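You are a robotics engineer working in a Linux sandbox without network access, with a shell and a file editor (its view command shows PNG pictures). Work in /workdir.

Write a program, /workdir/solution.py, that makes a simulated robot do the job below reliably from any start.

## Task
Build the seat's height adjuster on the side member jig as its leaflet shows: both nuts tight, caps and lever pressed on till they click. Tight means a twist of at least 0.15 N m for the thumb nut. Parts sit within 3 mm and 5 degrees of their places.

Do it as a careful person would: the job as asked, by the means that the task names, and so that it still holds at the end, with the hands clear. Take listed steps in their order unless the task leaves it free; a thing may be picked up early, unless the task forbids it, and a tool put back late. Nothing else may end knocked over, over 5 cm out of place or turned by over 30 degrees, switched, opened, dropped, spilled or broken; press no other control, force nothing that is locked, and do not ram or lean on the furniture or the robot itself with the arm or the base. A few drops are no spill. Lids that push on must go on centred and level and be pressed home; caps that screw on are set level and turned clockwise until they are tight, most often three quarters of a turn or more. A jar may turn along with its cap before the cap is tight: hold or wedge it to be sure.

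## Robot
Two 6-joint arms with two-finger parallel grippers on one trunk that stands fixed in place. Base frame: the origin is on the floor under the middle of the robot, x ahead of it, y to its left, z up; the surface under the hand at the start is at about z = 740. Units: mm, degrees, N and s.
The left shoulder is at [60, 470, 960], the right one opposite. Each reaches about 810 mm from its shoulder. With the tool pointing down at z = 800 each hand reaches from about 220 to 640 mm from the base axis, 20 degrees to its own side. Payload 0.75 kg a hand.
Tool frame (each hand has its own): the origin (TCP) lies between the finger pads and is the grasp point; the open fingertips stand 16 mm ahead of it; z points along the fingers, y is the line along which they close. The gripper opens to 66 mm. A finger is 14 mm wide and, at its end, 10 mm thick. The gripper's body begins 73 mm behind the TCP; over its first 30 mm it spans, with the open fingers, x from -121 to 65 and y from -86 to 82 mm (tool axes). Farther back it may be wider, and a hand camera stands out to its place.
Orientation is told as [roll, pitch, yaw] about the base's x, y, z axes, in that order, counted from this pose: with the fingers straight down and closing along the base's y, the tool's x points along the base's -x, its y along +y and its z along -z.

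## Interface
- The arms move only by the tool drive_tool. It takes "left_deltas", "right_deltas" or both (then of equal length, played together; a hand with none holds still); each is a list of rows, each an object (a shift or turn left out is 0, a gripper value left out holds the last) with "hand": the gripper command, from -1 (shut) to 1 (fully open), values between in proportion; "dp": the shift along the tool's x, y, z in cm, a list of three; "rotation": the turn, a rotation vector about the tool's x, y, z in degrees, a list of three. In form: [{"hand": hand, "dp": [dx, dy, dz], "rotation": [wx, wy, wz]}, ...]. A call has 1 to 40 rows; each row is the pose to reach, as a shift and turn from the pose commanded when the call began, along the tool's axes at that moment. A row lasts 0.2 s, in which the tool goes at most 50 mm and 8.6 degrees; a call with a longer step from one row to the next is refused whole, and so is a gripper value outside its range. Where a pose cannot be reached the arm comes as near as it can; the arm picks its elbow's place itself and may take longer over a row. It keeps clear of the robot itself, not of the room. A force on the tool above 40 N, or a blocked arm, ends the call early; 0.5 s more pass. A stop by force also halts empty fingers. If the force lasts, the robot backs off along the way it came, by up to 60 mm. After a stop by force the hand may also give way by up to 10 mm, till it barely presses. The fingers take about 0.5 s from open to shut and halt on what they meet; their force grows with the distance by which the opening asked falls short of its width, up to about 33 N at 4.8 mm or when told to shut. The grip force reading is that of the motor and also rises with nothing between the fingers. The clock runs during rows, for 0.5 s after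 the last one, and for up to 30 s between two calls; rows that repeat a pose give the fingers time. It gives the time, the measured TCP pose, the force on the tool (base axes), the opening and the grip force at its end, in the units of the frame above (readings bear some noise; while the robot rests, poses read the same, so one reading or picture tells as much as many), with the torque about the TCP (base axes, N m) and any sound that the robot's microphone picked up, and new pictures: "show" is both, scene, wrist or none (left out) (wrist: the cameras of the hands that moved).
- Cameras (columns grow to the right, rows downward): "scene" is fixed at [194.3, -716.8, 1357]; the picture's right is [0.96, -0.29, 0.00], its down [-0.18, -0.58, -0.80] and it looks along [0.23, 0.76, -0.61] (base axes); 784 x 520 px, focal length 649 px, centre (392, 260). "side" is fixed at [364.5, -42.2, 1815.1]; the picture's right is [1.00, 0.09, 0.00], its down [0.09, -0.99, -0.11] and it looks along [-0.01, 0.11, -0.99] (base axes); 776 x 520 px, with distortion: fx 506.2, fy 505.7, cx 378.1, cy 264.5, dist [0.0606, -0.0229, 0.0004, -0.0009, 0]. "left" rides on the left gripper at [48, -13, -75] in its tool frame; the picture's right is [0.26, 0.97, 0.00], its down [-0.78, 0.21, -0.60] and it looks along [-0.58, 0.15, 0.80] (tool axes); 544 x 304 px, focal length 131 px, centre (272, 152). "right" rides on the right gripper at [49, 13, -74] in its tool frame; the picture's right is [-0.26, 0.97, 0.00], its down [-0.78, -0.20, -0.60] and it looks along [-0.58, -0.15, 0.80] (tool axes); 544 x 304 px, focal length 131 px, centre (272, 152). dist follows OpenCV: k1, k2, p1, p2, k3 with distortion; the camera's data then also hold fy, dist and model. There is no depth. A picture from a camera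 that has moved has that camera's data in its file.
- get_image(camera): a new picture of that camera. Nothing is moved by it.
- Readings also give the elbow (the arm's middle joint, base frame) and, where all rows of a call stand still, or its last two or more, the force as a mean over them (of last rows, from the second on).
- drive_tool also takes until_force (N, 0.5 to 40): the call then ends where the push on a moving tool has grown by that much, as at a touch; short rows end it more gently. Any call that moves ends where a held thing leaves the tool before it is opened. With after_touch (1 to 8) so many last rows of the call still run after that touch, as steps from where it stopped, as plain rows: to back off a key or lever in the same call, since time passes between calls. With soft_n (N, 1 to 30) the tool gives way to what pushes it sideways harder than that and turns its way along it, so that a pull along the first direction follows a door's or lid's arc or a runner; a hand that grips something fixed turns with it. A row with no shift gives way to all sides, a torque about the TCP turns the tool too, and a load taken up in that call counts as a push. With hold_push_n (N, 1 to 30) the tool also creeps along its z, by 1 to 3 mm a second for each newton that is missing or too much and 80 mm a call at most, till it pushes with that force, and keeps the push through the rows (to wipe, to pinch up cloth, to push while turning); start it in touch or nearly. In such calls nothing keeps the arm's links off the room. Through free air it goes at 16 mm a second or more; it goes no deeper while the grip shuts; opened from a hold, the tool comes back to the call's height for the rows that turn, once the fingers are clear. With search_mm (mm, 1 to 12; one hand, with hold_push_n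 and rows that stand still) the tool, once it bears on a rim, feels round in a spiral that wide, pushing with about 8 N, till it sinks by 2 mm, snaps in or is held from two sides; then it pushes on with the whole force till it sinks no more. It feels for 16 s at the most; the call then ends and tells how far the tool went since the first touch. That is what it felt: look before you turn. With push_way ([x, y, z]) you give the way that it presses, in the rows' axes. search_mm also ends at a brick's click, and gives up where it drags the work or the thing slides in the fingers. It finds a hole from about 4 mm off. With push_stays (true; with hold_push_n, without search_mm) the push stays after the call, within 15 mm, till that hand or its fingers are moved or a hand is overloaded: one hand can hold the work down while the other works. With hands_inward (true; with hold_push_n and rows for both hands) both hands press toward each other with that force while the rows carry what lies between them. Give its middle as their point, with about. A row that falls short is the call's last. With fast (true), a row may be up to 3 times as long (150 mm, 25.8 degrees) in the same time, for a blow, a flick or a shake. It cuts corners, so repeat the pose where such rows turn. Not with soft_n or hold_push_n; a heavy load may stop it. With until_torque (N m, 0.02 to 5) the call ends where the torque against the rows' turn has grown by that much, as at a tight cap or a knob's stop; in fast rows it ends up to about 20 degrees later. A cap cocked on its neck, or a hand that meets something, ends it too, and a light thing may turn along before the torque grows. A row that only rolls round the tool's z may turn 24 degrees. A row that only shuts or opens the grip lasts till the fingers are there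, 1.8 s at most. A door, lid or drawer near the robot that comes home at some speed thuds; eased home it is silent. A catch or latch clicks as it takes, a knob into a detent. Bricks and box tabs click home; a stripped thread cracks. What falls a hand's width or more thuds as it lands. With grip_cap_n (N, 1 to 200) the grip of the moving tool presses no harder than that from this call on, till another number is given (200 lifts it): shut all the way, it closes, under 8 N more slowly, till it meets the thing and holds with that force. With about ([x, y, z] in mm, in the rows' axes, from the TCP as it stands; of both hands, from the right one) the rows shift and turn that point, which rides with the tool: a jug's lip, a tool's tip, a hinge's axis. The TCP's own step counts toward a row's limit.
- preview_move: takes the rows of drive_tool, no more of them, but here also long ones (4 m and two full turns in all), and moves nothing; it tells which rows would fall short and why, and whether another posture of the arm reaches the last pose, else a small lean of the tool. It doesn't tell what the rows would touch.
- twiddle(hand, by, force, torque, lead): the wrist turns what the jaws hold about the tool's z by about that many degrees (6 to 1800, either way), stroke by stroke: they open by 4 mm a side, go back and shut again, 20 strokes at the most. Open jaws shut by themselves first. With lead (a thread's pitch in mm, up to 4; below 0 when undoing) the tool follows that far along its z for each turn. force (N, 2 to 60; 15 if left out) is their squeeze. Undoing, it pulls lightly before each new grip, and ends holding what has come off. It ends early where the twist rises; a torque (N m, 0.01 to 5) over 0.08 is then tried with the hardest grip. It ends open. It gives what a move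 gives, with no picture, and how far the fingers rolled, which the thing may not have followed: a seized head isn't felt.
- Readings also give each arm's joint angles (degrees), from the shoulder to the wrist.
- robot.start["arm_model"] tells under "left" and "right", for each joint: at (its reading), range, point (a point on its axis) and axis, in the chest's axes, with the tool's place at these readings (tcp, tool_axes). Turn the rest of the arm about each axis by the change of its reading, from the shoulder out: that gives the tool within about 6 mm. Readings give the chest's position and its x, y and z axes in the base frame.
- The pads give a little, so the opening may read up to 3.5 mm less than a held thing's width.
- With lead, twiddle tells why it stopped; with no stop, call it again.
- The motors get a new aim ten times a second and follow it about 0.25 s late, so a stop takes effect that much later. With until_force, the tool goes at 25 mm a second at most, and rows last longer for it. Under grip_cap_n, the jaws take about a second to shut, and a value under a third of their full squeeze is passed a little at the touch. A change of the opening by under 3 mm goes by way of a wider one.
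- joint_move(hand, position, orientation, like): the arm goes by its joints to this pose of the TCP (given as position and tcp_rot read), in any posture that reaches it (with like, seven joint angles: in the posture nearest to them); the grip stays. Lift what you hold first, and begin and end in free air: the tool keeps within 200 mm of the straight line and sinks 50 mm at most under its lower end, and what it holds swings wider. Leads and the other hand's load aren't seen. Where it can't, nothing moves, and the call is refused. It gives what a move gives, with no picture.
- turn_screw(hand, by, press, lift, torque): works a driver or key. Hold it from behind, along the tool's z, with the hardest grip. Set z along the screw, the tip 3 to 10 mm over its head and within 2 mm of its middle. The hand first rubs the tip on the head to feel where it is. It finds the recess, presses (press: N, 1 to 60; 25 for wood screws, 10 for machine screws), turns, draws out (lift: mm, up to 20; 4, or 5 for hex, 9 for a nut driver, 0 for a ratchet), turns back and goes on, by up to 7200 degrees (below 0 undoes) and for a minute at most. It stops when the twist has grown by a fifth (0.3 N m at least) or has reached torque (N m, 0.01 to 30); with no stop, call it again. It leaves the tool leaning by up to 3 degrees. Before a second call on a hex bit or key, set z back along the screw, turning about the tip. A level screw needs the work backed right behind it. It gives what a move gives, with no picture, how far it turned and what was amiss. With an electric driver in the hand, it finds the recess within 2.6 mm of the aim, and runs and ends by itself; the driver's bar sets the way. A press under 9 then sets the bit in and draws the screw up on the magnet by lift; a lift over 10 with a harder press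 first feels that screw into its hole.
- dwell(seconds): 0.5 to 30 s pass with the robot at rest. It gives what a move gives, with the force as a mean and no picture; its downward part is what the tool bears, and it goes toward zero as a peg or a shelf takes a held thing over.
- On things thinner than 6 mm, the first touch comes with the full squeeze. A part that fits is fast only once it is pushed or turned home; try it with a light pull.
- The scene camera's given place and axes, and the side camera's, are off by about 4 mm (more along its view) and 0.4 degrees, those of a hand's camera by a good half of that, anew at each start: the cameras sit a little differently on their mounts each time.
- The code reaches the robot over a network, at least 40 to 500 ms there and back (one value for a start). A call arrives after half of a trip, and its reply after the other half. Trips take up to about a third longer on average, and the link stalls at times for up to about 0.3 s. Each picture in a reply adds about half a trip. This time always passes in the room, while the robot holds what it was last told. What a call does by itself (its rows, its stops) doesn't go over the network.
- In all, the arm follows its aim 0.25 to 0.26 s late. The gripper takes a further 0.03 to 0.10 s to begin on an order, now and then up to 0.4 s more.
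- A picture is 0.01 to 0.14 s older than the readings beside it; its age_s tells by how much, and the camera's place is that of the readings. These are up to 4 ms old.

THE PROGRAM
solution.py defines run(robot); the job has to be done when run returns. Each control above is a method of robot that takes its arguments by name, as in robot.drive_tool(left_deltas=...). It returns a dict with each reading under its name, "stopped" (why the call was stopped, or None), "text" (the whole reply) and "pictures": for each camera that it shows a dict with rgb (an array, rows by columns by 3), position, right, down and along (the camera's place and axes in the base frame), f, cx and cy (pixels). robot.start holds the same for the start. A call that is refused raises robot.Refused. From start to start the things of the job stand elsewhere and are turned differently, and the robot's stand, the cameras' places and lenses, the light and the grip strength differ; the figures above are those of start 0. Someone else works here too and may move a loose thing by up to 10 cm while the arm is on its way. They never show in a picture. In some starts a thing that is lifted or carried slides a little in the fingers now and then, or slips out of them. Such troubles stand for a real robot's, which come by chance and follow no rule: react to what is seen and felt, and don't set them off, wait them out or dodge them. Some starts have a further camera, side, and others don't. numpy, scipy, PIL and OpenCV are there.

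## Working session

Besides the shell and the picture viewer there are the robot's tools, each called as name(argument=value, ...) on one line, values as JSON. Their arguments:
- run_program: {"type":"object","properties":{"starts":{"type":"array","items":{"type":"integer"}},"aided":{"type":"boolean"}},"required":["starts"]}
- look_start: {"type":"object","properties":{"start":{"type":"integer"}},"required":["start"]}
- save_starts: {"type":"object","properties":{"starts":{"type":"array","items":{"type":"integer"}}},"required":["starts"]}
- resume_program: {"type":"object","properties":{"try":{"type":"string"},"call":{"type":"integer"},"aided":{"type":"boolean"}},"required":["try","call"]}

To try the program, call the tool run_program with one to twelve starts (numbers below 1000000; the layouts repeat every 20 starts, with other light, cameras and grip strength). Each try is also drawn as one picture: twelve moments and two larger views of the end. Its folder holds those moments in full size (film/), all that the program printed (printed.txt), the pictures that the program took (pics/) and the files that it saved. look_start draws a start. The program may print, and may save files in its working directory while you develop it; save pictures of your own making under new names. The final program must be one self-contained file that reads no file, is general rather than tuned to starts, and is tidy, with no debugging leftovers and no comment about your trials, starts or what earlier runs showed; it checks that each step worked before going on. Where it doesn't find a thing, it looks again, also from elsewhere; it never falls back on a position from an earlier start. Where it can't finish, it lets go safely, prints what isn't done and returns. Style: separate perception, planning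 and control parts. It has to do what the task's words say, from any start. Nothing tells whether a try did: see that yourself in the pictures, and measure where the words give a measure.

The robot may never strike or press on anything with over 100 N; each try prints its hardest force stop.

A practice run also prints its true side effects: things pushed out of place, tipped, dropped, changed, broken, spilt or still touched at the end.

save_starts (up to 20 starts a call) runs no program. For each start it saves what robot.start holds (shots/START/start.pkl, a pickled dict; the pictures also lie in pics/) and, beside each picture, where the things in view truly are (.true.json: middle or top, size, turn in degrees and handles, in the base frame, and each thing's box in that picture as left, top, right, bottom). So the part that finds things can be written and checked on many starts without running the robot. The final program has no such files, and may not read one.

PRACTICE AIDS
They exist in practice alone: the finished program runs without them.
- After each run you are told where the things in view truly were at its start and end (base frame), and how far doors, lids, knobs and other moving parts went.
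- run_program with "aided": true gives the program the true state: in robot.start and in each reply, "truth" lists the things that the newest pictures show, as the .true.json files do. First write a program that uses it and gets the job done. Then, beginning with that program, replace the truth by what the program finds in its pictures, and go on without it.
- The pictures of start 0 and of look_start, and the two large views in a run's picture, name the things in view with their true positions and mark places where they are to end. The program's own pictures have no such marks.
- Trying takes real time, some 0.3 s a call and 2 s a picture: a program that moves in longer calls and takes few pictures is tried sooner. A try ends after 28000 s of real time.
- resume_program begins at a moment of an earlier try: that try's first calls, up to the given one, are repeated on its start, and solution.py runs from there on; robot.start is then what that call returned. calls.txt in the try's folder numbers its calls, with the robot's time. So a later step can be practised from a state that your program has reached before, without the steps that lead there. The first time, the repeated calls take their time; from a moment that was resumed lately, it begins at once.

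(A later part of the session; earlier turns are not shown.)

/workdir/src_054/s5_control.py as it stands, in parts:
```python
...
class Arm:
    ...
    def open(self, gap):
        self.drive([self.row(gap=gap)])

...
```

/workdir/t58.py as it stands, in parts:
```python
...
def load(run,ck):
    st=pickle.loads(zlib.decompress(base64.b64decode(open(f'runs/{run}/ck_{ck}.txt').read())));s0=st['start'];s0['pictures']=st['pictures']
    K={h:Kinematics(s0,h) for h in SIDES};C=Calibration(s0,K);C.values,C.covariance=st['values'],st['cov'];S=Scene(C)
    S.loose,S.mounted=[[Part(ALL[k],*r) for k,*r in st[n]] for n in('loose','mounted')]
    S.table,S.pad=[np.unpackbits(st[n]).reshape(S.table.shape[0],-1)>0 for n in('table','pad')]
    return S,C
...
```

run_program(starts=[583,584,585,586,590,591,594,596,597,598,601,607])

```text
start 583: the program ran to its end; ended at 950 s after 632 calls; force stops 0; side effects: none; picture: runs/054_start583/film.png
truly, at the start (base frame, mm): pivot bush middle [301.0, 160.0, 745.0], turned -123.0 degrees; pivot bush middle [540.0, 305.0, 745.0], turned 58.0 degrees; front link middle [591.0, 198.0, 755.0], turned -92.0 degrees; toothed link middle [581.0, 19.0, 755.0], turned -92.0 degrees; ratchet unit middle [591.0, -206.0, 760.0], turned -105.0 degrees; retaining cap middle [432.0, 283.0, 747.0], turned 2.0 degrees; retaining cap middle [409.0, 227.0, 747.0], turned -66.0 degrees; retaining cap middle [489.0, 212.0, 747.0], turned -87.0 degrees; retaining cap middle [361.0, 172.0, 747.0], turned -148.0 degrees; thumb nut middle [407.0, -356.0, 748.0], turned 166.0 degrees; thumb nut middle [318.0, -416.0, 748.0], turned 131.0 degrees; height lever middle [601.0, -323.0, 748.0], turned -172.0 degrees; hub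 cap middle [369.0, -309.0, 747.0], turned -3.0 degrees
truly, at the end (base frame, mm): pivot bush middle [450.0, -125.0, 771.0], turned 104.0 degrees; pivot bush middle [450.0, 75.0, 771.0], turned -75.0 degrees; front link middle [402.0, 61.0, 771.0], turned 18.0 degrees; toothed link middle [406.0, -118.0, 771.0], turned -162.0 degrees; ratchet unit middle [449.0, -58.0, 786.0], turned -90.0 degrees; retaining cap middle [450.0, 75.0, 783.0], turned -13.0 degrees; retaining cap middle [355.0, -155.0, 783.0], turned 42.0 degrees; retaining cap middle [355.0, 45.0, 783.0], turned -116.0 degrees; retaining cap middle [450.0, -125.0, 783.0], turned -179.0 degrees; thumb nut middle [486.0, -46.0, 804.0], turned -140.0 degrees; thumb nut middle [414.0, -46.0, 804.0], turned -82.0 degrees; height lever middle [450.0, -3.0, 804.0], turned -91.0 degrees; hub cap middle [449.0, -58.0, 816.0], turned 72.0 degrees; knurled nut middle [595.0, -520.0, 748.0], turned 90.0 degrees; gearbox cover middle [599.0, -610.0, 748.0], turned -90.0 degrees; gear middle [430.0, -780.0, 754.0], turned 90.0 degrees
The height adjuster is built.

start 584: the program ran to its end; ended at 955 s after 343 calls; force stops 0; side effects: none; picture: runs/054_start584/film.png
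truly, at the start (base frame, mm): pivot bush middle [346.0, 144.0, 745.0], turned -152.0 degrees; pivot bush middle [315.0, -20.0, 745.0], turned -9.0 degrees; front link middle [571.0, 21.0, 755.0], turned -85.0 degrees; toothed link middle [586.0, -158.0, 755.0], turned -85.0 degrees; ratchet unit middle [591.0, -346.0, 760.0], turned 80.0 degrees; retaining cap middle [525.0, 152.0, 747.0], turned 94.0 degrees; retaining cap middle [366.0, 39.0, 747.0], turned -149.0 degrees; retaining cap middle [397.0, 131.0, 747.0], turned 19.0 degrees; retaining cap middle [325.0, 96.0, 747.0], turned 160.0 degrees; thumb nut middle [309.0, -106.0, 748.0], turned 40.0 degrees; thumb nut middle [362.0, -371.0, 748.0], turned -110.0 degrees; height lever middle [473.0, -496.0, 748.0], turned 14.0 degrees; hub cap middle [423.0, -392.0, 747.0], turned 177.0 degrees; link pad middle [580.0, -76.0, 746.0], turned -85.0 degrees; knurled nut middle [595.0, -670.0, 748.0], turned 90.0 degrees
truly, at the end (base frame, mm): pivot bush middle [450.0, -75.0, 771.0], turned 71.0 degrees; pivot bush middle [450.0, -274.0, 771.0], turned -55.0 degrees; front link middle [402.0, -90.0, 771.0], turned -163.0 degrees; toothed link middle [406.0, -268.0, 771.0], turned -162.0 degrees; ratchet unit middle [591.0, -346.0, 760.0], turned 80.0 degrees; retaining cap middle [525.0, 152.0, 747.0], turned 94.0 degrees; retaining cap middle [366.0, 39.0, 747.0], turned -149.0 degrees; retaining cap middle [397.0, 131.0, 747.0], turned 19.0 degrees; retaining cap middle [325.0, 96.0, 747.0], turned 160.0 degrees; thumb nut middle [309.0, -106.0, 748.0], turned 40.0 degrees; thumb nut middle [362.0, -371.0, 748.0], turned -110.0 degrees; height lever middle [473.0, -496.0, 748.0], turned 14.0 degrees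; hub cap middle [423.0, -392.0, 747.0], turned 177.0 degrees; orange work shirt middle [567.0, 630.0, 742.0]; knurled nut middle [595.0, -670.0, 748.0], turned 90.0 degrees; gearbox cover middle [599.0, -760.0, 748.0], turned -90.0 degrees
front link: the front link is not where it was
front link: no grasp takes the front link to its place
front link: no grasp takes the front link to its place
front link: no grasp takes the front link to its place
front link: no grasp takes the front link to its place
front link: no grasp takes the front link to its place
front link: no grasp takes the front link to its place
front link: no grasp takes the front link to its place
front link: no grasp takes the front link to its place
front link: no grasp takes the front link to its place
front link: no grasp takes the front link to its place
The work was broken off: the front link was given up
Not done: front link, cap on the rear pivot, cap on the front pivot, cap on the rear rail pin, cap on the front rail pin, ratchet unit, nut on the far stud, nut on the near stud, lever, hub cap

start 585: the program ran to its end; ended at 1129 s after 585 calls; force stops 0; side effects: none; picture: runs/054_start585/film.png
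truly, at the start (base frame, mm): pivot bush middle [378.0, 396.0, 745.0], turned 61.0 degrees; pivot bush middle [452.0, 272.0, 745.0], turned 166.0 degrees; front link middle [555.0, 260.0, 755.0], turned -95.0 degrees; toothed link middle [537.0, 81.0, 755.0], turned -95.0 degrees; ratchet unit middle [539.0, -110.0, 760.0], turned -40.0 degrees; retaining cap middle [453.0, 321.0, 747.0], turned -50.0 degrees; retaining cap middle [284.0, 322.0, 747.0], turned -119.0 degrees; retaining cap middle [343.0, 326.0, 747.0], turned -172.0 degrees; retaining cap middle [578.0, 388.0, 747.0], turned 31.0 degrees; thumb nut middle [546.0, -220.0, 748.0], turned 19.0 degrees; thumb nut middle [249.0, -18.0, 748.0], turned 154.0 degrees; height lever middle [425.0, -218.0, 748.0], turned -82.0 degrees; hub cap middle [302.0, -122.0, 747.0], turned -103.0 degrees; link pad middle [546.0, 163.0, 746.0], turned -95.0 degrees; height adjuster leaflet middle [739.0, 60.0, 873.0], turned -93.0 degrees
truly, at the end (base frame, mm): pivot bush middle [400.0, 175.0, 771.0], turned 127.0 degrees; pivot bush middle [400.0, -24.0, 771.0], turned 169.0 degrees; front link middle [352.0, 160.0, 771.0], turned 18.0 degrees; toothed link middle [356.0, -18.0, 771.0], turned -162.0 degrees; ratchet unit middle [399.0, 42.0, 786.0], turned -90.0 degrees; retaining cap middle [400.0, -25.0, 783.0], turned -49.0 degrees; retaining cap middle [305.0, -55.0, 783.0], turned -29.0 degrees; retaining cap middle [400.0, 175.0, 783.0], turned 173.0 degrees; retaining cap middle [305.0, 145.0, 783.0], turned 76.0 degrees; thumb nut middle [364.0, 54.0, 804.0], turned 28.0 degrees; thumb nut middle [436.0, 54.0, 804.0], turned -88.0 degrees; height lever middle [399.0, 96.0, 804.0], turned -90.0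 degrees; hub cap middle [399.0, 42.0, 816.0], turned -163.0 degrees; knurled nut middle [545.0, -420.0, 748.0], turned 90.0 degrees; gearbox cover middle [549.0, -510.0, 748.0], turned -90.0 degrees; gear middle [380.0, -680.0, 754.0], turned 90.0 degrees
bush on the rear pivot: the pivot bush is not where it was
The height adjuster is built.

start 586: the program ran to its end; ended at 1075 s after 639 calls; force stops 0; side effects: none; picture: runs/054_start586/film.png
truly, at the start (base frame, mm): pivot bush middle [351.0, 237.0, 745.0], turned -26.0 degrees; pivot bush middle [505.0, 400.0, 745.0], turned 173.0 degrees; front link middle [536.0, 268.0, 755.0], turned -84.0 degrees; toothed link middle [554.0, 89.0, 755.0], turned -84.0 degrees; ratchet unit middle [542.0, -55.0, 760.0], turned -98.0 degrees; retaining cap middle [403.0, 355.0, 747.0], turned 98.0 degrees; retaining cap middle [418.0, 285.0, 747.0], turned 123.0 degrees; retaining cap middle [284.0, 252.0, 747.0], turned -116.0 degrees; retaining cap middle [278.0, 342.0, 747.0], turned -68.0 degrees; thumb nut middle [476.0, -117.0, 748.0], turned -72.0 degrees; thumb nut middle [442.0, -192.0, 748.0], turned -179.0 degrees; height lever middle [352.0, -200.0, 748.0], turned -121.0 degrees; hub cap middle [532.0, -257.0, 747.0], turned 132.0 degrees; link pad middle [546.0, 172.0, 746.0], turned -84.0 degrees; knurled nut middle [545.0, -420.0, 748.0], turned 90.0 degrees
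truly, at the end (base frame, mm): pivot bush middle [400.0, -25.0, 771.0], turned 6.0 degrees; pivot bush middle [400.0, 175.0, 771.0], turned 38.0 degrees; front link middle [353.0, 161.0, 771.0], turned 18.0 degrees; toothed link middle [356.0, -19.0, 771.0], turned -163.0 degrees; ratchet unit middle [400.0, 42.0, 786.0], turned -90.0 degrees; retaining cap middle [305.0, -55.0, 783.0], turned 143.0 degrees; retaining cap middle [400.0, -25.0, 783.0], turned 48.0 degrees; retaining cap middle [400.0, 175.0, 783.0], turned -116.0 degrees; retaining cap middle [305.0, 145.0, 783.0], turned -98.0 degrees; thumb nut middle [436.0, 54.0, 804.0], turned -62.0 degrees; thumb nut middle [364.0, 54.0, 804.0], turned -170.0 degrees; height lever middle [401.0, 97.0, 804.0], turned -91.0 degrees; hub cap middle [400.0, 42.0, 816.0], turned 177.0 degrees; gear middle [380.0, -680.0, 754.0], turned 90.0 degrees; knurled nut middle [545.0, -420.0, 748.0], turned 90.0 degrees; gearbox cover middle [549.0, -510.0, 748.0], turned -90.0 degrees
The height adjuster is built.

start 590: the program ran to its end; ended at 861 s after 541 calls; force stops 0; side effects: none; picture: runs/054_start590/film.png
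truly, at the start (base frame, mm): pivot bush middle [293.0, 217.0, 745.0], turned 139.0 degrees; pivot bush middle [363.0, 298.0, 745.0], turned -109.0 degrees; front link middle [540.0, 168.0, 755.0], turned -91.0 degrees; toothed link middle [536.0, -12.0, 755.0], turned -91.0 degrees; ratchet unit middle [550.0, -170.0, 760.0], turned -84.0 degrees; retaining cap middle [370.0, 227.0, 747.0], turned -63.0 degrees; retaining cap middle [303.0, 287.0, 747.0], turned -99.0 degrees; retaining cap middle [386.0, 148.0, 747.0], turned 124.0 degrees; retaining cap middle [274.0, 153.0, 747.0], turned -2.0 degrees; thumb nut middle [279.0, -296.0, 748.0], turned 32.0 degrees; thumb nut middle [356.0, -364.0, 748.0], turned 23.0 degrees; height lever middle [525.0, -355.0, 748.0], turned 111.0 degrees; hub cap middle [409.0, -314.0, 747.0], turned -115.0 degrees; link pad middle [539.0, 71.0, 746.0], turned -91.0 degrees; height adjuster leaflet middle [739.0, -105.0, 873.0], turned -87.0 degrees
truly, at the end (base frame, mm): pivot bush middle [400.0, 76.0, 771.0], turned 149.0 degrees; pivot bush middle [400.0, -125.0, 771.0], turned -33.0 degrees; front link middle [353.0, 61.0, 771.0], turned 18.0 degrees; toothed link middle [356.0, -118.0, 771.0], turned -162.0 degrees; ratchet unit middle [399.0, -58.0, 786.0], turned -91.0 degrees; retaining cap middle [400.0, 75.0, 783.0], turned -62.0 degrees; retaining cap middle [305.0, 45.0, 783.0], turned -114.0 degrees; retaining cap middle [400.0, -125.0, 783.0], turned -146.0 degrees; retaining cap middle [305.0, -155.0, 783.0], turned 103.0 degrees; thumb nut middle [364.0, -46.0, 804.0], turned 39.0 degrees; thumb nut middle [436.0, -46.0, 804.0], turned -47.0 degrees; height lever middle [399.0, -3.0, 804.0], turned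 -90.0 degrees; hub cap middle [399.0, -58.0, 816.0], turned -85.0 degrees; knurled nut middle [545.0, -520.0, 748.0], turned 90.0 degrees; gearbox cover middle [549.0, -610.0, 748.0], turned -90.0 degrees; gear middle [380.0, -780.0, 754.0], turned 90.0 degrees
The height adjuster is built.

start 591: the program ran to its end; ended at 1008 s after 560 calls; force stops 0; side effects: none; picture: runs/054_start591/film.png
truly, at the start (base frame, mm): pivot bush middle [455.0, 285.0, 745.0], turned 113.0 degrees; pivot bush middle [455.0, 376.0, 745.0], turned 131.0 degrees; front link middle [582.0, 338.0, 755.0], turned -87.0 degrees; toothed link middle [590.0, 159.0, 755.0], turned -87.0 degrees; ratchet unit middle [619.0, -21.0, 760.0], turned -89.0 degrees; retaining cap middle [530.0, 450.0, 747.0], turned 63.0 degrees; retaining cap middle [392.0, 301.0, 747.0], turned 87.0 degrees; retaining cap middle [301.0, 83.0, 747.0], turned -127.0 degrees; retaining cap middle [398.0, 383.0, 747.0], turned -29.0 degrees; thumb nut middle [473.0, -184.0, 748.0], turned -34.0 degrees; thumb nut middle [352.0, -86.0, 748.0], turned 78.0 degrees; height lever middle [555.0, -108.0, 748.0], turned -8.0 degrees; hub cap middle [394.0, -117.0, 747.0], turned -87.0 degrees; link pad middle [587.0, 242.0, 746.0], turned -87.0 degrees
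truly, at the end (base frame, mm): pivot bush middle [450.0, 26.0, 771.0], turned 127.0 degrees; pivot bush middle [450.0, 225.0, 771.0], turned 136.0 degrees; front link middle [403.0, 210.0, 771.0], turned 18.0 degrees; toothed link middle [406.0, 32.0, 771.0], turned -162.0 degrees; ratchet unit middle [450.0, 92.0, 786.0], turned -91.0 degrees; retaining cap middle [355.0, 195.0, 783.0], turned 153.0 degrees; retaining cap middle [355.0, -5.0, 783.0], turned 87.0 degrees; retaining cap middle [450.0, 25.0, 783.0], turned -126.0 degrees; retaining cap middle [450.0, 225.0, 783.0], turned -45.0 degrees; thumb nut middle [414.0, 104.0, 804.0], turned -11.0 degrees; thumb nut middle [486.0, 104.0, 804.0], turned 73.0 degrees; height lever middle [451.0, 147.0, 804.0], turned -91.0 degrees; hub cap middle [450.0, 92.0, 816.0], turned -41.0 degrees; gear middle [430.0, -630.0, 754.0], turned 90.0 degrees; stripped gear middle [506.0, -630.0, 754.0], turned 90.0 degrees; gearbox cover middle [599.0, -460.0, 748.0], turned -90.0 degrees
The height adjuster is built.

start 594: the program ran to its end; ended at 1405 s after 896 calls; force stops 0; side effects: none; picture: runs/054_start594/film.png
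truly, at the start (base frame, mm): pivot bush middle [322.0, 355.0, 745.0], turned 87.0 degrees; pivot bush middle [347.0, 219.0, 745.0], turned -7.0 degrees; front link middle [612.0, 265.0, 755.0], turned -89.0 degrees; toothed link middle [613.0, 85.0, 755.0], turned -89.0 degrees; ratchet unit middle [625.0, -100.0, 760.0], turned 164.0 degrees; retaining cap middle [349.0, 284.0, 747.0], turned -90.0 degrees; retaining cap middle [444.0, 238.0, 747.0], turned 8.0 degrees; retaining cap middle [308.0, 25.0, 747.0], turned 66.0 degrees; retaining cap middle [493.0, 248.0, 747.0], turned -103.0 degrees; thumb nut middle [296.0, -121.0, 748.0], turned 133.0 degrees; thumb nut middle [331.0, -380.0, 748.0], turned -75.0 degrees; height lever middle [407.0, -242.0, 748.0], turned -155.0 degrees; hub cap middle [544.0, -283.0, 747.0], turned -59.0 degrees; link pad middle [613.0, 168.0, 746.0], turned -89.0 degrees
truly, at the end (base frame, mm): pivot bush middle [450.0, 125.0, 771.0], turned 118.0 degrees; pivot bush middle [450.0, -75.0, 771.0], turned -157.0 degrees; front link middle [402.0, 110.0, 771.0], turned 18.0 degrees; toothed link middle [406.0, -69.0, 771.0], turned -163.0 degrees; ratchet unit middle [450.0, -8.0, 786.0], turned -90.0 degrees; retaining cap middle [450.0, 125.0, 783.0], turned -105.0 degrees; retaining cap middle [355.0, 95.0, 783.0], turned -10.0 degrees; retaining cap middle [450.0, -75.0, 783.0], turned 99.0 degrees; retaining cap middle [355.0, -105.0, 783.0], turned -177.0 degrees; thumb nut middle [486.0, 4.0, 804.0], turned -116.0 degrees; thumb nut middle [414.0, 4.0, 804.0], turned -141.0 degrees; height lever middle [450.0, 47.0, 804.0], turned -90.0 degrees; hub cap middle [450.0, -8.0, 816.0], turned -29.0 degrees; knurled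 nut middle [595.0, -470.0, 748.0], turned 90.0 degrees; gear middle [430.0, -730.0, 754.0], turned 90.0 degrees; gearbox cover middle [599.0, -560.0, 748.0], turned -90.0 degrees
ratchet unit: the ratchet unit would not go on
ratchet unit: the ratchet unit is not where it was
The height adjuster is built.

start 596: the program ran to its end; ended at 1536 s after 674 calls; force stops 0; side effects: none; picture: runs/054_start596/film.png
truly, at the start (base frame, mm): pivot bush middle [315.0, 124.0, 745.0], turned 29.0 degrees; pivot bush middle [308.0, 201.0, 745.0], turned 135.0 degrees; front link middle [574.0, 269.0, 755.0], turned -83.0 degrees; toothed link middle [595.0, 91.0, 755.0], turned -83.0 degrees; ratchet unit middle [580.0, -198.0, 760.0], turned 114.0 degrees; retaining cap middle [435.0, 222.0, 747.0], turned 93.0 degrees; retaining cap middle [413.0, 325.0, 747.0], turned 113.0 degrees; retaining cap middle [326.0, 291.0, 747.0], turned -45.0 degrees; retaining cap middle [364.0, 240.0, 747.0], turned 119.0 degrees; thumb nut middle [293.0, -55.0, 748.0], turned -10.0 degrees; thumb nut middle [308.0, -217.0, 748.0], turned 110.0 degrees; height lever middle [439.0, -328.0, 748.0], turned -89.0 degrees; hub cap middle [344.0, -334.0, 747.0], turned 29.0 degrees; link pad middle [586.0, 173.0, 746.0], turned -83.0 degrees
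truly, at the end (base frame, mm): pivot bush middle [450.0, 125.0, 771.0], turned -35.0 degrees; pivot bush middle [450.0, -75.0, 771.0], turned 23.0 degrees; front link middle [403.0, 110.0, 771.0], turned 18.0 degrees; toothed link middle [406.0, -69.0, 771.0], turned -162.0 degrees; ratchet unit middle [450.0, -8.0, 786.0], turned -90.0 degrees; retaining cap middle [450.0, -75.0, 783.0], turned -56.0 degrees; retaining cap middle [355.0, -105.0, 783.0], turned -38.0 degrees; retaining cap middle [450.0, 125.0, 783.0], turned -62.0 degrees; retaining cap middle [355.0, 95.0, 783.0], turned 119.0 degrees; thumb nut middle [293.0, -55.0, 748.0], turned -10.0 degrees; thumb nut middle [486.0, 4.0, 804.0], turned 13.0 degrees; height lever middle [439.0, -328.0, 748.0], turned -89.0 degrees; hub cap middle [344.0, -334.0, 747.0], turned 29.0 degrees; knurled nut middle [595.0, -470.0, 748.0], turned 90.0 degrees; gearbox cover middle [599.0, -560.0, 748.0], turned -90.0 degrees; gear middle [430.0, -730.0, 754.0], turned 90.0 degrees
toothed link: the right arm was stopped: stopped in row 24 (right hand): the held thing left the tool; the commanded pose is now the measured one
nut on the near stud: something has come in the way of the thumb nut
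nut on the near stud: something has come in the way of the thumb nut
nut on the near stud: no grasp takes the nut on the near stud to its place
nut on the near stud: no grasp takes the nut on the near stud to its place
nut on the near stud: no grasp takes the nut on the near stud to its place
nut on the near stud: no grasp takes the nut on the near stud to its place
nut on the near stud: no grasp takes the nut on the near stud to its place
nut on the near stud: no grasp takes the nut on the near stud to its place
nut on the near stud: no grasp takes the nut on the near stud to its place
nut on the near stud: no grasp takes the nut on the near stud to its place
nut on the near stud: no grasp takes the nut on the near stud to its place
nut on the near stud: no grasp takes the nut on the near stud to its place
The work was broken off: the nut on the near stud was given up
Not done: nut on the near stud, lever, hub cap

start 597: the program ran to its end; ended at 1365 s after 953 calls; force stops 0; side effects: none; picture: runs/054_start597/film.png
truly, at the start (base frame, mm): pivot bush middle [289.0, 163.0, 745.0], turned 85.0 degrees; pivot bush middle [293.0, 115.0, 745.0], turned 91.0 degrees; front link middle [558.0, 79.0, 755.0], turned -88.0 degrees; toothed link middle [563.0, -100.0, 755.0], turned -88.0 degrees; ratchet unit middle [563.0, -257.0, 760.0], turned -106.0 degrees; retaining cap middle [387.0, 143.0, 747.0], turned 87.0 degrees; retaining cap middle [408.0, 73.0, 747.0], turned 39.0 degrees; retaining cap middle [462.0, 91.0, 747.0], turned 42.0 degrees; retaining cap middle [581.0, 192.0, 747.0], turned -82.0 degrees; thumb nut middle [263.0, -71.0, 748.0], turned -159.0 degrees; thumb nut middle [453.0, -511.0, 748.0], turned -69.0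 degrees; height lever middle [498.0, -416.0, 748.0], turned -43.0 degrees; hub cap middle [288.0, -340.0, 747.0], turned -61.0 degrees; link pad middle [561.0, -18.0, 746.0], turned -88.0 degrees; height adjuster leaflet middle [737.0, -4.0, 873.0], turned -88.0 degrees; knurled nut middle [545.0, -620.0, 748.0], turned 90.0 degrees
truly, at the end (base frame, mm): pivot bush middle [400.0, -24.0, 771.0], turned 124.0 degrees; pivot bush middle [400.0, -225.0, 771.0], turned -154.0 degrees; front link middle [352.0, -39.0, 771.0], turned 18.0 degrees; toothed link middle [356.0, -219.0, 771.0], turned -163.0 degrees; ratchet unit middle [401.0, -158.0, 786.0], turned -90.0 degrees; retaining cap middle [305.0, -255.0, 783.0], turned 58.0 degrees; retaining cap middle [400.0, -225.0, 783.0], turned -97.0 degrees; retaining cap middle [400.0, -25.0, 783.0], turned 24.0 degrees; retaining cap middle [305.0, -55.0, 783.0], turned -42.0 degrees; thumb nut middle [364.0, -146.0, 804.0], turned -137.0 degrees; thumb nut middle [436.0, -146.0, 804.0], turned -31.0 degrees; height lever middle [400.0, -103.0, 804.0], turned -90.0 degrees; hub cap middle [401.0, -158.0, 816.0], turned -48.0 degrees; knurled nut middle [545.0, -620.0, 748.0], turned 90.0 degrees; orange work shirt middle [517.0, 680.0, 742.0]; gearbox cover middle [549.0, -710.0, 748.0], turned -90.0 degrees
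bush on the rear pivot: the pivot bush is not where it was
cap on the front pivot: the retaining cap is not where it was
The height adjuster is built.

start 598: the program ran to its end; ended at 1128 s after 682 calls; force stops 0; side effects: none; picture: runs/054_start598/film.png
truly, at the start (base frame, mm): pivot bush middle [476.0, 292.0, 745.0], turned -90.0 degrees; pivot bush middle [477.0, 235.0, 745.0], turned 90.0 degrees; front link middle [597.0, 259.0, 755.0], turned -85.0 degrees; toothed link middle [611.0, 80.0, 755.0], turned -85.0 degrees; ratchet unit middle [461.0, -365.0, 760.0], turned 174.0 degrees; retaining cap middle [389.0, 313.0, 747.0], turned -27.0 degrees; retaining cap middle [298.0, 47.0, 747.0], turned -38.0 degrees; retaining cap middle [527.0, -125.0, 747.0], turned -106.0 degrees; retaining cap middle [429.0, 199.0, 747.0], turned -156.0 degrees; thumb nut middle [650.0, -155.0, 748.0], turned -71.0 degrees; thumb nut middle [291.0, 0.0, 748.0], turned 103.0 degrees; height lever middle [454.0, -230.0, 748.0], turned 161.0 degrees; hub cap middle [336.0, -302.0, 747.0], turned 103.0 degrees; link pad middle [605.0, 163.0, 746.0], turned -85.0 degrees
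truly, at the end (base frame, mm): pivot bush middle [450.0, 125.0, 771.0], turned -121.0 degrees; pivot bush middle [450.0, -75.0, 771.0], turned 163.0 degrees; front link middle [403.0, 111.0, 771.0], turned 18.0 degrees; toothed link middle [406.0, -68.0, 771.0], turned -162.0 degrees; ratchet unit middle [450.0, -8.0, 786.0], turned -90.0 degrees; retaining cap middle [450.0, 125.0, 783.0], turned -42.0 degrees; retaining cap middle [355.0, -105.0, 783.0], turned -38.0 degrees; retaining cap middle [450.0, -75.0, 783.0], turned -61.0 degrees; retaining cap middle [355.0, 95.0, 783.0], turned -171.0 degrees; thumb nut middle [486.0, 4.0, 804.0], turned -76.0 degrees; thumb nut middle [414.0, 4.0, 804.0], turned -21.0 degrees; height lever middle [450.0, 47.0, 804.0], turned -90.0 degrees; hub cap middle [450.0, -8.0, 816.0], turned -168.0 degrees; knurled nut middle [595.0, -470.0, 748.0], turned 90.0 degrees; gearbox cover middle [599.0, -560.0, 748.0], turned -90.0 degrees; gear middle [430.0, -730.0, 754.0], turned 90.0 degrees
nut on the far stud: something has come in the way of the thumb nut
nut on the near stud: something has come in the way of the thumb nut
The height adjuster is built.

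start 601: the program ran to its end; ended at 1093 s after 599 calls; force stops 0; side effects: none; picture: runs/054_start601/film.png
truly, at the start (base frame, mm): pivot bush middle [417.0, 341.0, 745.0], turned -165.0 degrees; pivot bush middle [482.0, 386.0, 745.0], turned 24.0 degrees; front link middle [617.0, 307.0, 755.0], turned -90.0 degrees; toothed link middle [617.0, 127.0, 755.0], turned -90.0 degrees; ratchet unit middle [529.0, -92.0, 760.0], turned -95.0 degrees; retaining cap middle [329.0, 363.0, 747.0], turned -148.0 degrees; retaining cap middle [335.0, 299.0, 747.0], turned -137.0 degrees; retaining cap middle [478.0, 302.0, 747.0], turned -151.0 degrees; retaining cap middle [364.0, 449.0, 747.0], turned -82.0 degrees; thumb nut middle [465.0, -242.0, 748.0], turned 85.0 degrees; thumb nut middle [394.0, -60.0, 748.0], turned 17.0 degrees; height lever middle [396.0, -182.0, 748.0], turned -12.0 degrees; hub cap middle [348.0, -79.0, 747.0], turned 151.0 degrees
truly, at the end (base frame, mm): pivot bush middle [450.0, 225.0, 771.0], turned 179.0 degrees; pivot bush middle [450.0, 26.0, 771.0], turned -54.0 degrees; front link middle [402.0, 211.0, 771.0], turned -162.0 degrees; toothed link middle [406.0, 32.0, 771.0], turned -162.0 degrees; ratchet unit middle [450.0, 92.0, 786.0], turned -90.0 degrees; retaining cap middle [355.0, 195.0, 783.0], turned -177.0 degrees; retaining cap middle [450.0, 225.0, 783.0], turned -136.0 degrees; retaining cap middle [450.0, 25.0, 783.0], turned -145.0 degrees; retaining cap middle [355.0, -5.0, 783.0], turned -37.0 degrees; thumb nut middle [414.0, 104.0, 804.0], turned 109.0 degrees; thumb nut middle [486.0, 104.0, 804.0], turned 42.0 degrees; height lever middle [450.0, 146.0, 804.0], turned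 -90.0 degrees; hub cap middle [450.0, 92.0, 816.0], turned 48.0 degrees; gear middle [430.0, -630.0, 754.0], turned 90.0 degrees; gearbox cover middle [599.0, -460.0, 748.0], turned -90.0 degrees; knurled nut middle [595.0, -370.0, 748.0], turned 90.0 degrees
The height adjuster is built.

start 607: the program ran to its end; ended at 1070 s after 642 calls; force stops 0; side effects: none; picture: runs/054_start607/film.png
truly, at the start (base frame, mm): pivot bush middle [312.0, 50.0, 745.0], turned 72.0 degrees; pivot bush middle [383.0, 308.0, 745.0], turned 155.0 degrees; front link middle [593.0, 339.0, 755.0], turned -87.0 degrees; toothed link middle [601.0, 159.0, 755.0], turned -87.0 degrees; ratchet unit middle [612.0, 11.0, 760.0], turned -102.0 degrees; retaining cap middle [427.0, 316.0, 747.0], turned -174.0 degrees; retaining cap middle [360.0, 425.0, 747.0], turned 88.0 degrees; retaining cap middle [330.0, 332.0, 747.0], turned 155.0 degrees; retaining cap middle [318.0, 178.0, 747.0], turned -153.0 degrees; thumb nut middle [356.0, -77.0, 748.0], turned -14.0 degrees; thumb nut middle [411.0, -123.0, 748.0], turned -55.0 degrees; height lever middle [621.0, -137.0, 748.0], turned 131.0 degrees; hub cap middle [399.0, -246.0, 747.0], turned -165.0 degrees
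truly, at the end (base frame, mm): pivot bush middle [450.0, 225.0, 771.0], turned 52.0 degrees; front link middle [402.0, 211.0, 771.0], turned 18.0 degrees; toothed link middle [406.0, 32.0, 771.0], turned -162.0 degrees; ratchet unit middle [450.0, 93.0, 786.0], turned -90.0 degrees; retaining cap middle [355.0, -5.0, 783.0], turned 140.0 degrees; retaining cap middle [355.0, 195.0, 783.0], turned 43.0 degrees; retaining cap middle [450.0, 225.0, 783.0], turned 155.0 degrees; retaining cap middle [450.0, 25.0, 783.0], turned 161.0 degrees; thumb nut middle [486.0, 104.0, 804.0], turned -5.0 degrees; thumb nut middle [414.0, 104.0, 804.0], turned -47.0 degrees; height lever middle [450.0, 147.0, 804.0], turned -90.0 degrees; hub cap middle [450.0, 93.0, 816.0], turned 1.0 degrees; gear middle [430.0, -630.0, 754.0], turned 90.0 degrees; stripped gear middle [506.0, -630.0, 754.0], turned 90.0 degrees; gearbox cover middle [599.0, -460.0, 748.0], turned -90.0 degrees; knurled nut middle [595.0, -370.0, 748.0], turned 90.0 degrees
ratchet unit: the ratchet unit is not where it was
The height adjuster is built.
```

```bash
cd /workdir; cmp solution.py final_054.py; cat m1.py; ls runs/054_start584 runs/054_start584/pics | head -30; ls runs/054_start584/pics | wc -l; ls runs/054_start596/pics | wc -l; ls runs/054_start584/pics | tail -75 | tr '\n' ' '
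```

```text
import sys,glob,cv2,numpy as np
d=sys.argv[1];lo,hi=int(sys.argv[2]),int(sys.argv[3]);ims=[]
for f in sorted(glob.glob(d+'/pics/*.png')):
    n=int(f.split('/')[-1][:3])
    if lo<=n<=hi:
        im=cv2.imread(f)[0:260,92:452];im=cv2.resize(im,None,fx=1.15,fy=1.15,interpolation=cv2.INTER_CUBIC);im=(255*(im/255.)**.8).astype(np.uint8);cv2.putText(im,f.split('/')[-1][:5],(5,20),0,.7,(0,255,0),2);ims.append(im)
n=int(sys.argv[4]) if sys.argv[4:] else 4;ims=[cv2.resize(i,None,fx=4/n,fy=4/n,interpolation=cv2.INTER_AREA) for i in ims];ims+=[0*ims[0]]*(-len(ims)%n)
cv2.imwrite('v/a.png',np.vstack([np.hstack(ims[i:i+n]) for i in range(0,len(ims),n)]))
runs/054_start584:
calls.txt
film
film.png
pics
printed.txt
solution.py

runs/054_start584/pics:
000_left.json
000_left.png
000_right.json
000_right.png
000_scene.json
000_scene.png
000_side.json
000_side.png
006_left.json
006_left.png
008_left.json
008_left.png
011_left.json
011_left.png
013_left.json
013_left.png
016_left.json
016_left.png
018_left.json
018_left.png
021_left.json
240
378
267_left.png 269_left.json 269_left.png 271_left.json 271_left.png 273_left.json 273_left.png 275_left.json 275_left.png 280_left.json 280_left.png 282_left.json 282_left.png 284_left.json 284_left.png 286_left.json 286_left.png 288_left.json 288_left.png 293_left.json 293_left.png 295_left.json 295_left.png 297_left.json 297_left.png 299_left.json 299_left.png 301_left.json 301_left.png 303_left.json 303_left.png 308_left.json 308_left.png 310_left.json 310_left.png 312_left.json 312_left.png 314_left.json 314_left.png 316_left.json 316_left.png 318_left.json 318_left.png 323_left.json 323_left.png 325_left.json 325_left.png 327_left.json 327_left.png 329_left.json 329_left.png 331_left.json 331_left.png 334_left.json 334_left.png 336_left.json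 336_left.png 346_left.json 346_left.png 348_left.json 348_left.png 355_right.json 355_right.png 357_right.json 357_right.png 361_right.json 361_right.png 364_right.json 364_right.png 367_right.json 367_right.png 379_right.json 379_right.png 381_right.json 381_right.png 
```

View /workdir/runs/054_start584/film.png

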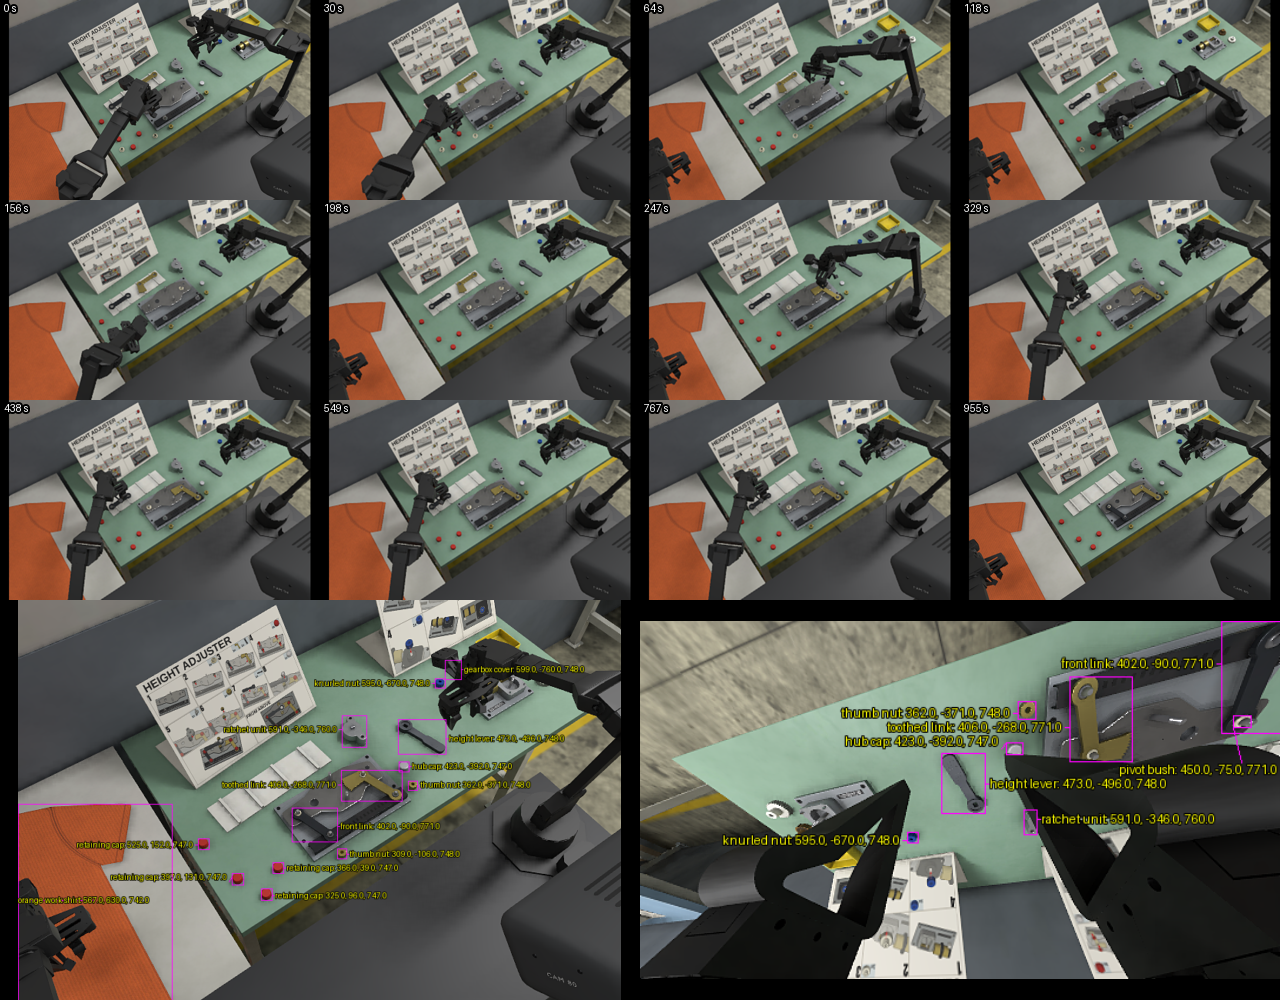

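View /workdir/runs/054_start596/film.png

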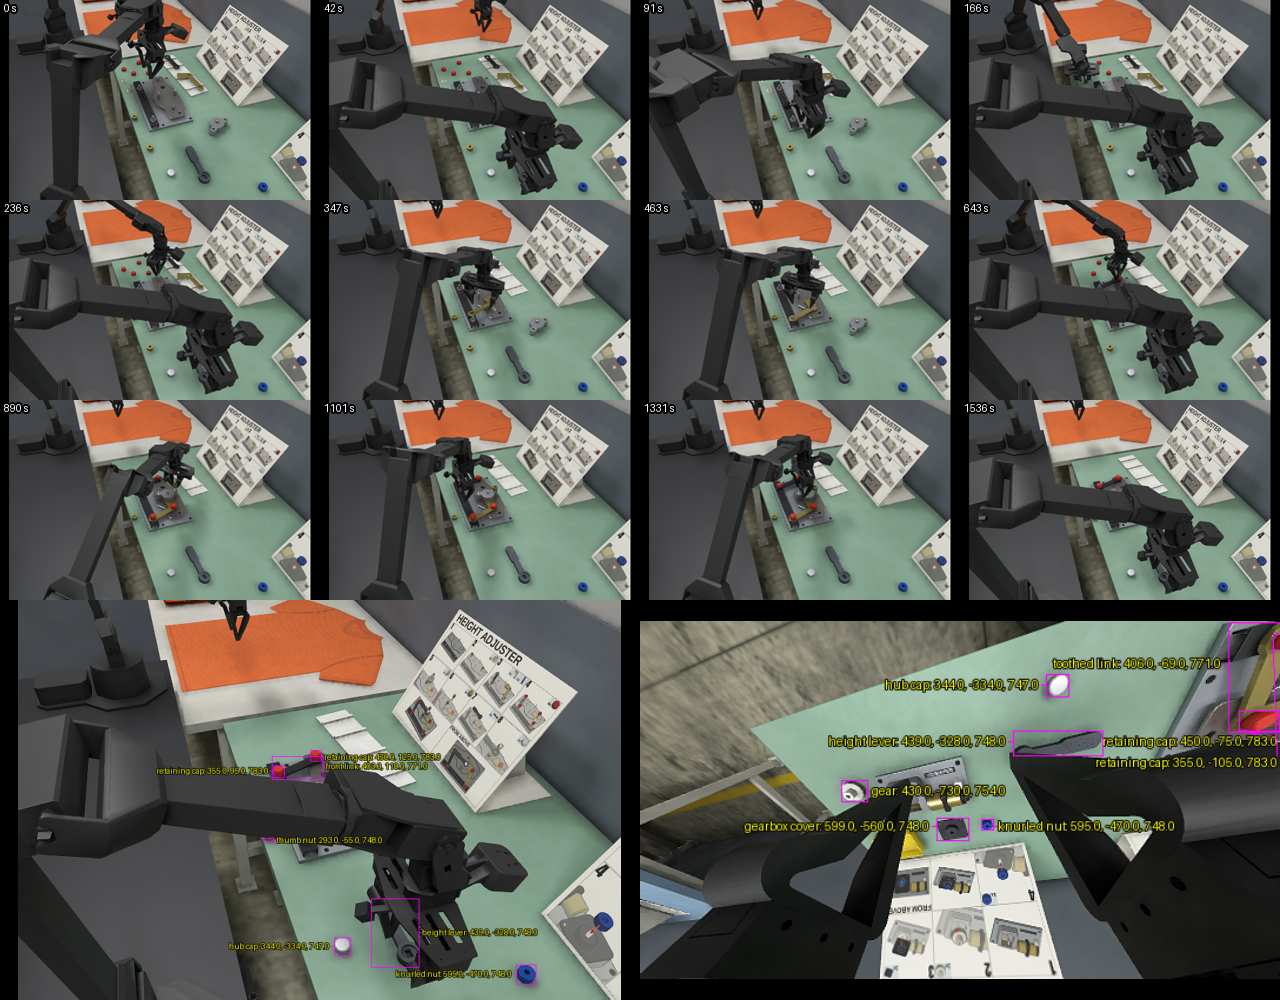

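```bash
cd /workdir && ls runs/054_start596/pics/*.png | sed 's/.*\///;s/_\(.\).*/\1/' | tail -95 | tr '\n' ' '; echo; python3 - <<'E'
import glob,json
for d,lo,hi in(('runs/054_start596',560,640),('runs/054_start584',170,235)):
    for f in sorted(glob.glob(d+'/pics/*.json')):
        n=int(f.split('/')[-1][:3])
        if lo<=n<=hi:
            j=json.load(open(f));print(f.split('/')[-1][:5],[round(x) for x in j.get('position',j.get('pos',[]))],end='; ')
    print()
E
tail -42 runs/054_start584/calls.txt | tr '\n' ';'
```

```text
338l 346l 349l 366l 368l 370l 372l 374l 377l 379l 381l 384l 391l 395l 412l 414l 416l 418l 424l 427l 439l 442r 444r 448r 453r 455r 457r 464r 466r 468r 470r 473r 476r 478r 480r 483r 485r 487r 489r 493r 495r 497r 499r 503r 590r 593l 600r 602r 604r 606r 614r 616r 618r 621r 623r 627r 629r 631r 633r 635r 640r 642r 644r 646r 648r 652r 654r 657r 659r 661r 665r 667r 669r 671r 673r 678r 680r 682r 684r 686r 690r 692r 694r 696r 698r 703r 705r 707r 709r 711r 715r 717r 719r 721r 723r 
590_r [413, -4, 902]; 593_l [261, -60, 914]; 600_r [319, -53, 914]; 602_r [319, -53, 914]; 604_r [319, -52, 914]; 606_r [319, -52, 914]; 614_r [241, -36, 937]; 616_r [256, 60, 939]; 618_r [244, -136, 938]; 621_r [278, -35, 938]; 623_r [348, -35, 938]; 627_r [241, -34, 939]; 629_r [256, 61, 939]; 631_r [244, -136, 938]; 633_r [278, -35, 938]; 635_r [349, -34, 938]; 640_r [240, -35, 939]; 
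172_l [556, 138, 801]; 178_l [554, 136, 791]; 183_l [437, 51, 946]; 185_l [479, 127, 945]; 187_l [430, 5, 945]; 190_l [457, 73, 946]; 192_l [455, 72, 948]; 197_l [435, 50, 946]; 199_l [478, 127, 944]; 201_l [432, 5, 944]; 204_l [456, 71, 946]; 206_l [454, 71, 948]; 211_l [436, 50, 946]; 213_l [478, 127, 944]; 215_l [430, 4, 945]; 218_l [455, 70, 946]; 220_l [456, 71, 948]; 225_l [436, 50, 942]; 227_l [436, 50, 941]; 229_l [478, 127, 945]; 231_l [431, 4, 945]; 233_l [455, 71, 946]; 
302 891.9 s joint_move;303 892.8 s joint_move;304 893.7 s joint_move;305 894.7 s drive_tool;306 894.7 s get_image;307 899.2 s drive_tool;308 899.3 s get_image;309 900.9 s drive_tool;310 901.7 s joint_move;311 903.0 s drive_tool;312 904.2 s drive_tool;313 912.3 s drive_tool;314 917.3 s drive_tool;315 917.4 s get_image;316 922.5 s drive_tool;317 922.6 s get_image;318 923.6 s joint_move;319 924.4 s joint_move;320 925.4 s drive_tool;321 925.5 s get_image;322 930.5 s drive_tool;323 930.6 s get_image;324 931.7 s joint_move;325 932.6 s joint_move;326 932.7 s get_image;327 933.7 s joint_move;328 934.5 s joint_move;329 935.4 s joint_move;330 936.2 s joint_move;331 937.1 s joint_move;332 937.9 s joint_move;333 938.8 s joint_move;334 939.6 s joint_move;335 940.6 s drive_tool;336 941.8 s drive_tool;337 945.4 s drive_tool;338 945.5 s get_image;339 948.1 s drive_tool;340 948.1 s get_image;341 949.8 s drive_tool;342 951.4 s drive_tool;343 955.4 s drive_tool;
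```

```bash
cd /workdir && cmp solution.py final_054.py && echo same && wc -l solution.py && cat m1.py && python3 m1.py runs/054_start596 593 635 4 && cp v/a.png v/b.png && python3 m1.py runs/054_start584 160 200
```

```text
same
2426 solution.py
import sys,glob,cv2,numpy as np
d=sys.argv[1];lo,hi=int(sys.argv[2]),int(sys.argv[3]);ims=[]
for f in sorted(glob.glob(d+'/pics/*.png')):
    n=int(f.split('/')[-1][:3])
    if lo<=n<=hi:
        im=cv2.imread(f)[0:260,92:452];im=cv2.resize(im,None,fx=1.15,fy=1.15,interpolation=cv2.INTER_CUBIC);im=(255*(im/255.)**.8).astype(np.uint8);cv2.putText(im,f.split('/')[-1][:5],(5,20),0,.7,(0,255,0),2);ims.append(im)
n=int(sys.argv[4]) if sys.argv[4:] else 4;ims=[cv2.resize(i,None,fx=4/n,fy=4/n,interpolation=cv2.INTER_AREA) for i in ims];ims+=[0*ims[0]]*(-len(ims)%n)
cv2.imwrite('v/a.png',np.vstack([np.hstack(ims[i:i+n]) for i in range(0,len(ims),n)]))
```

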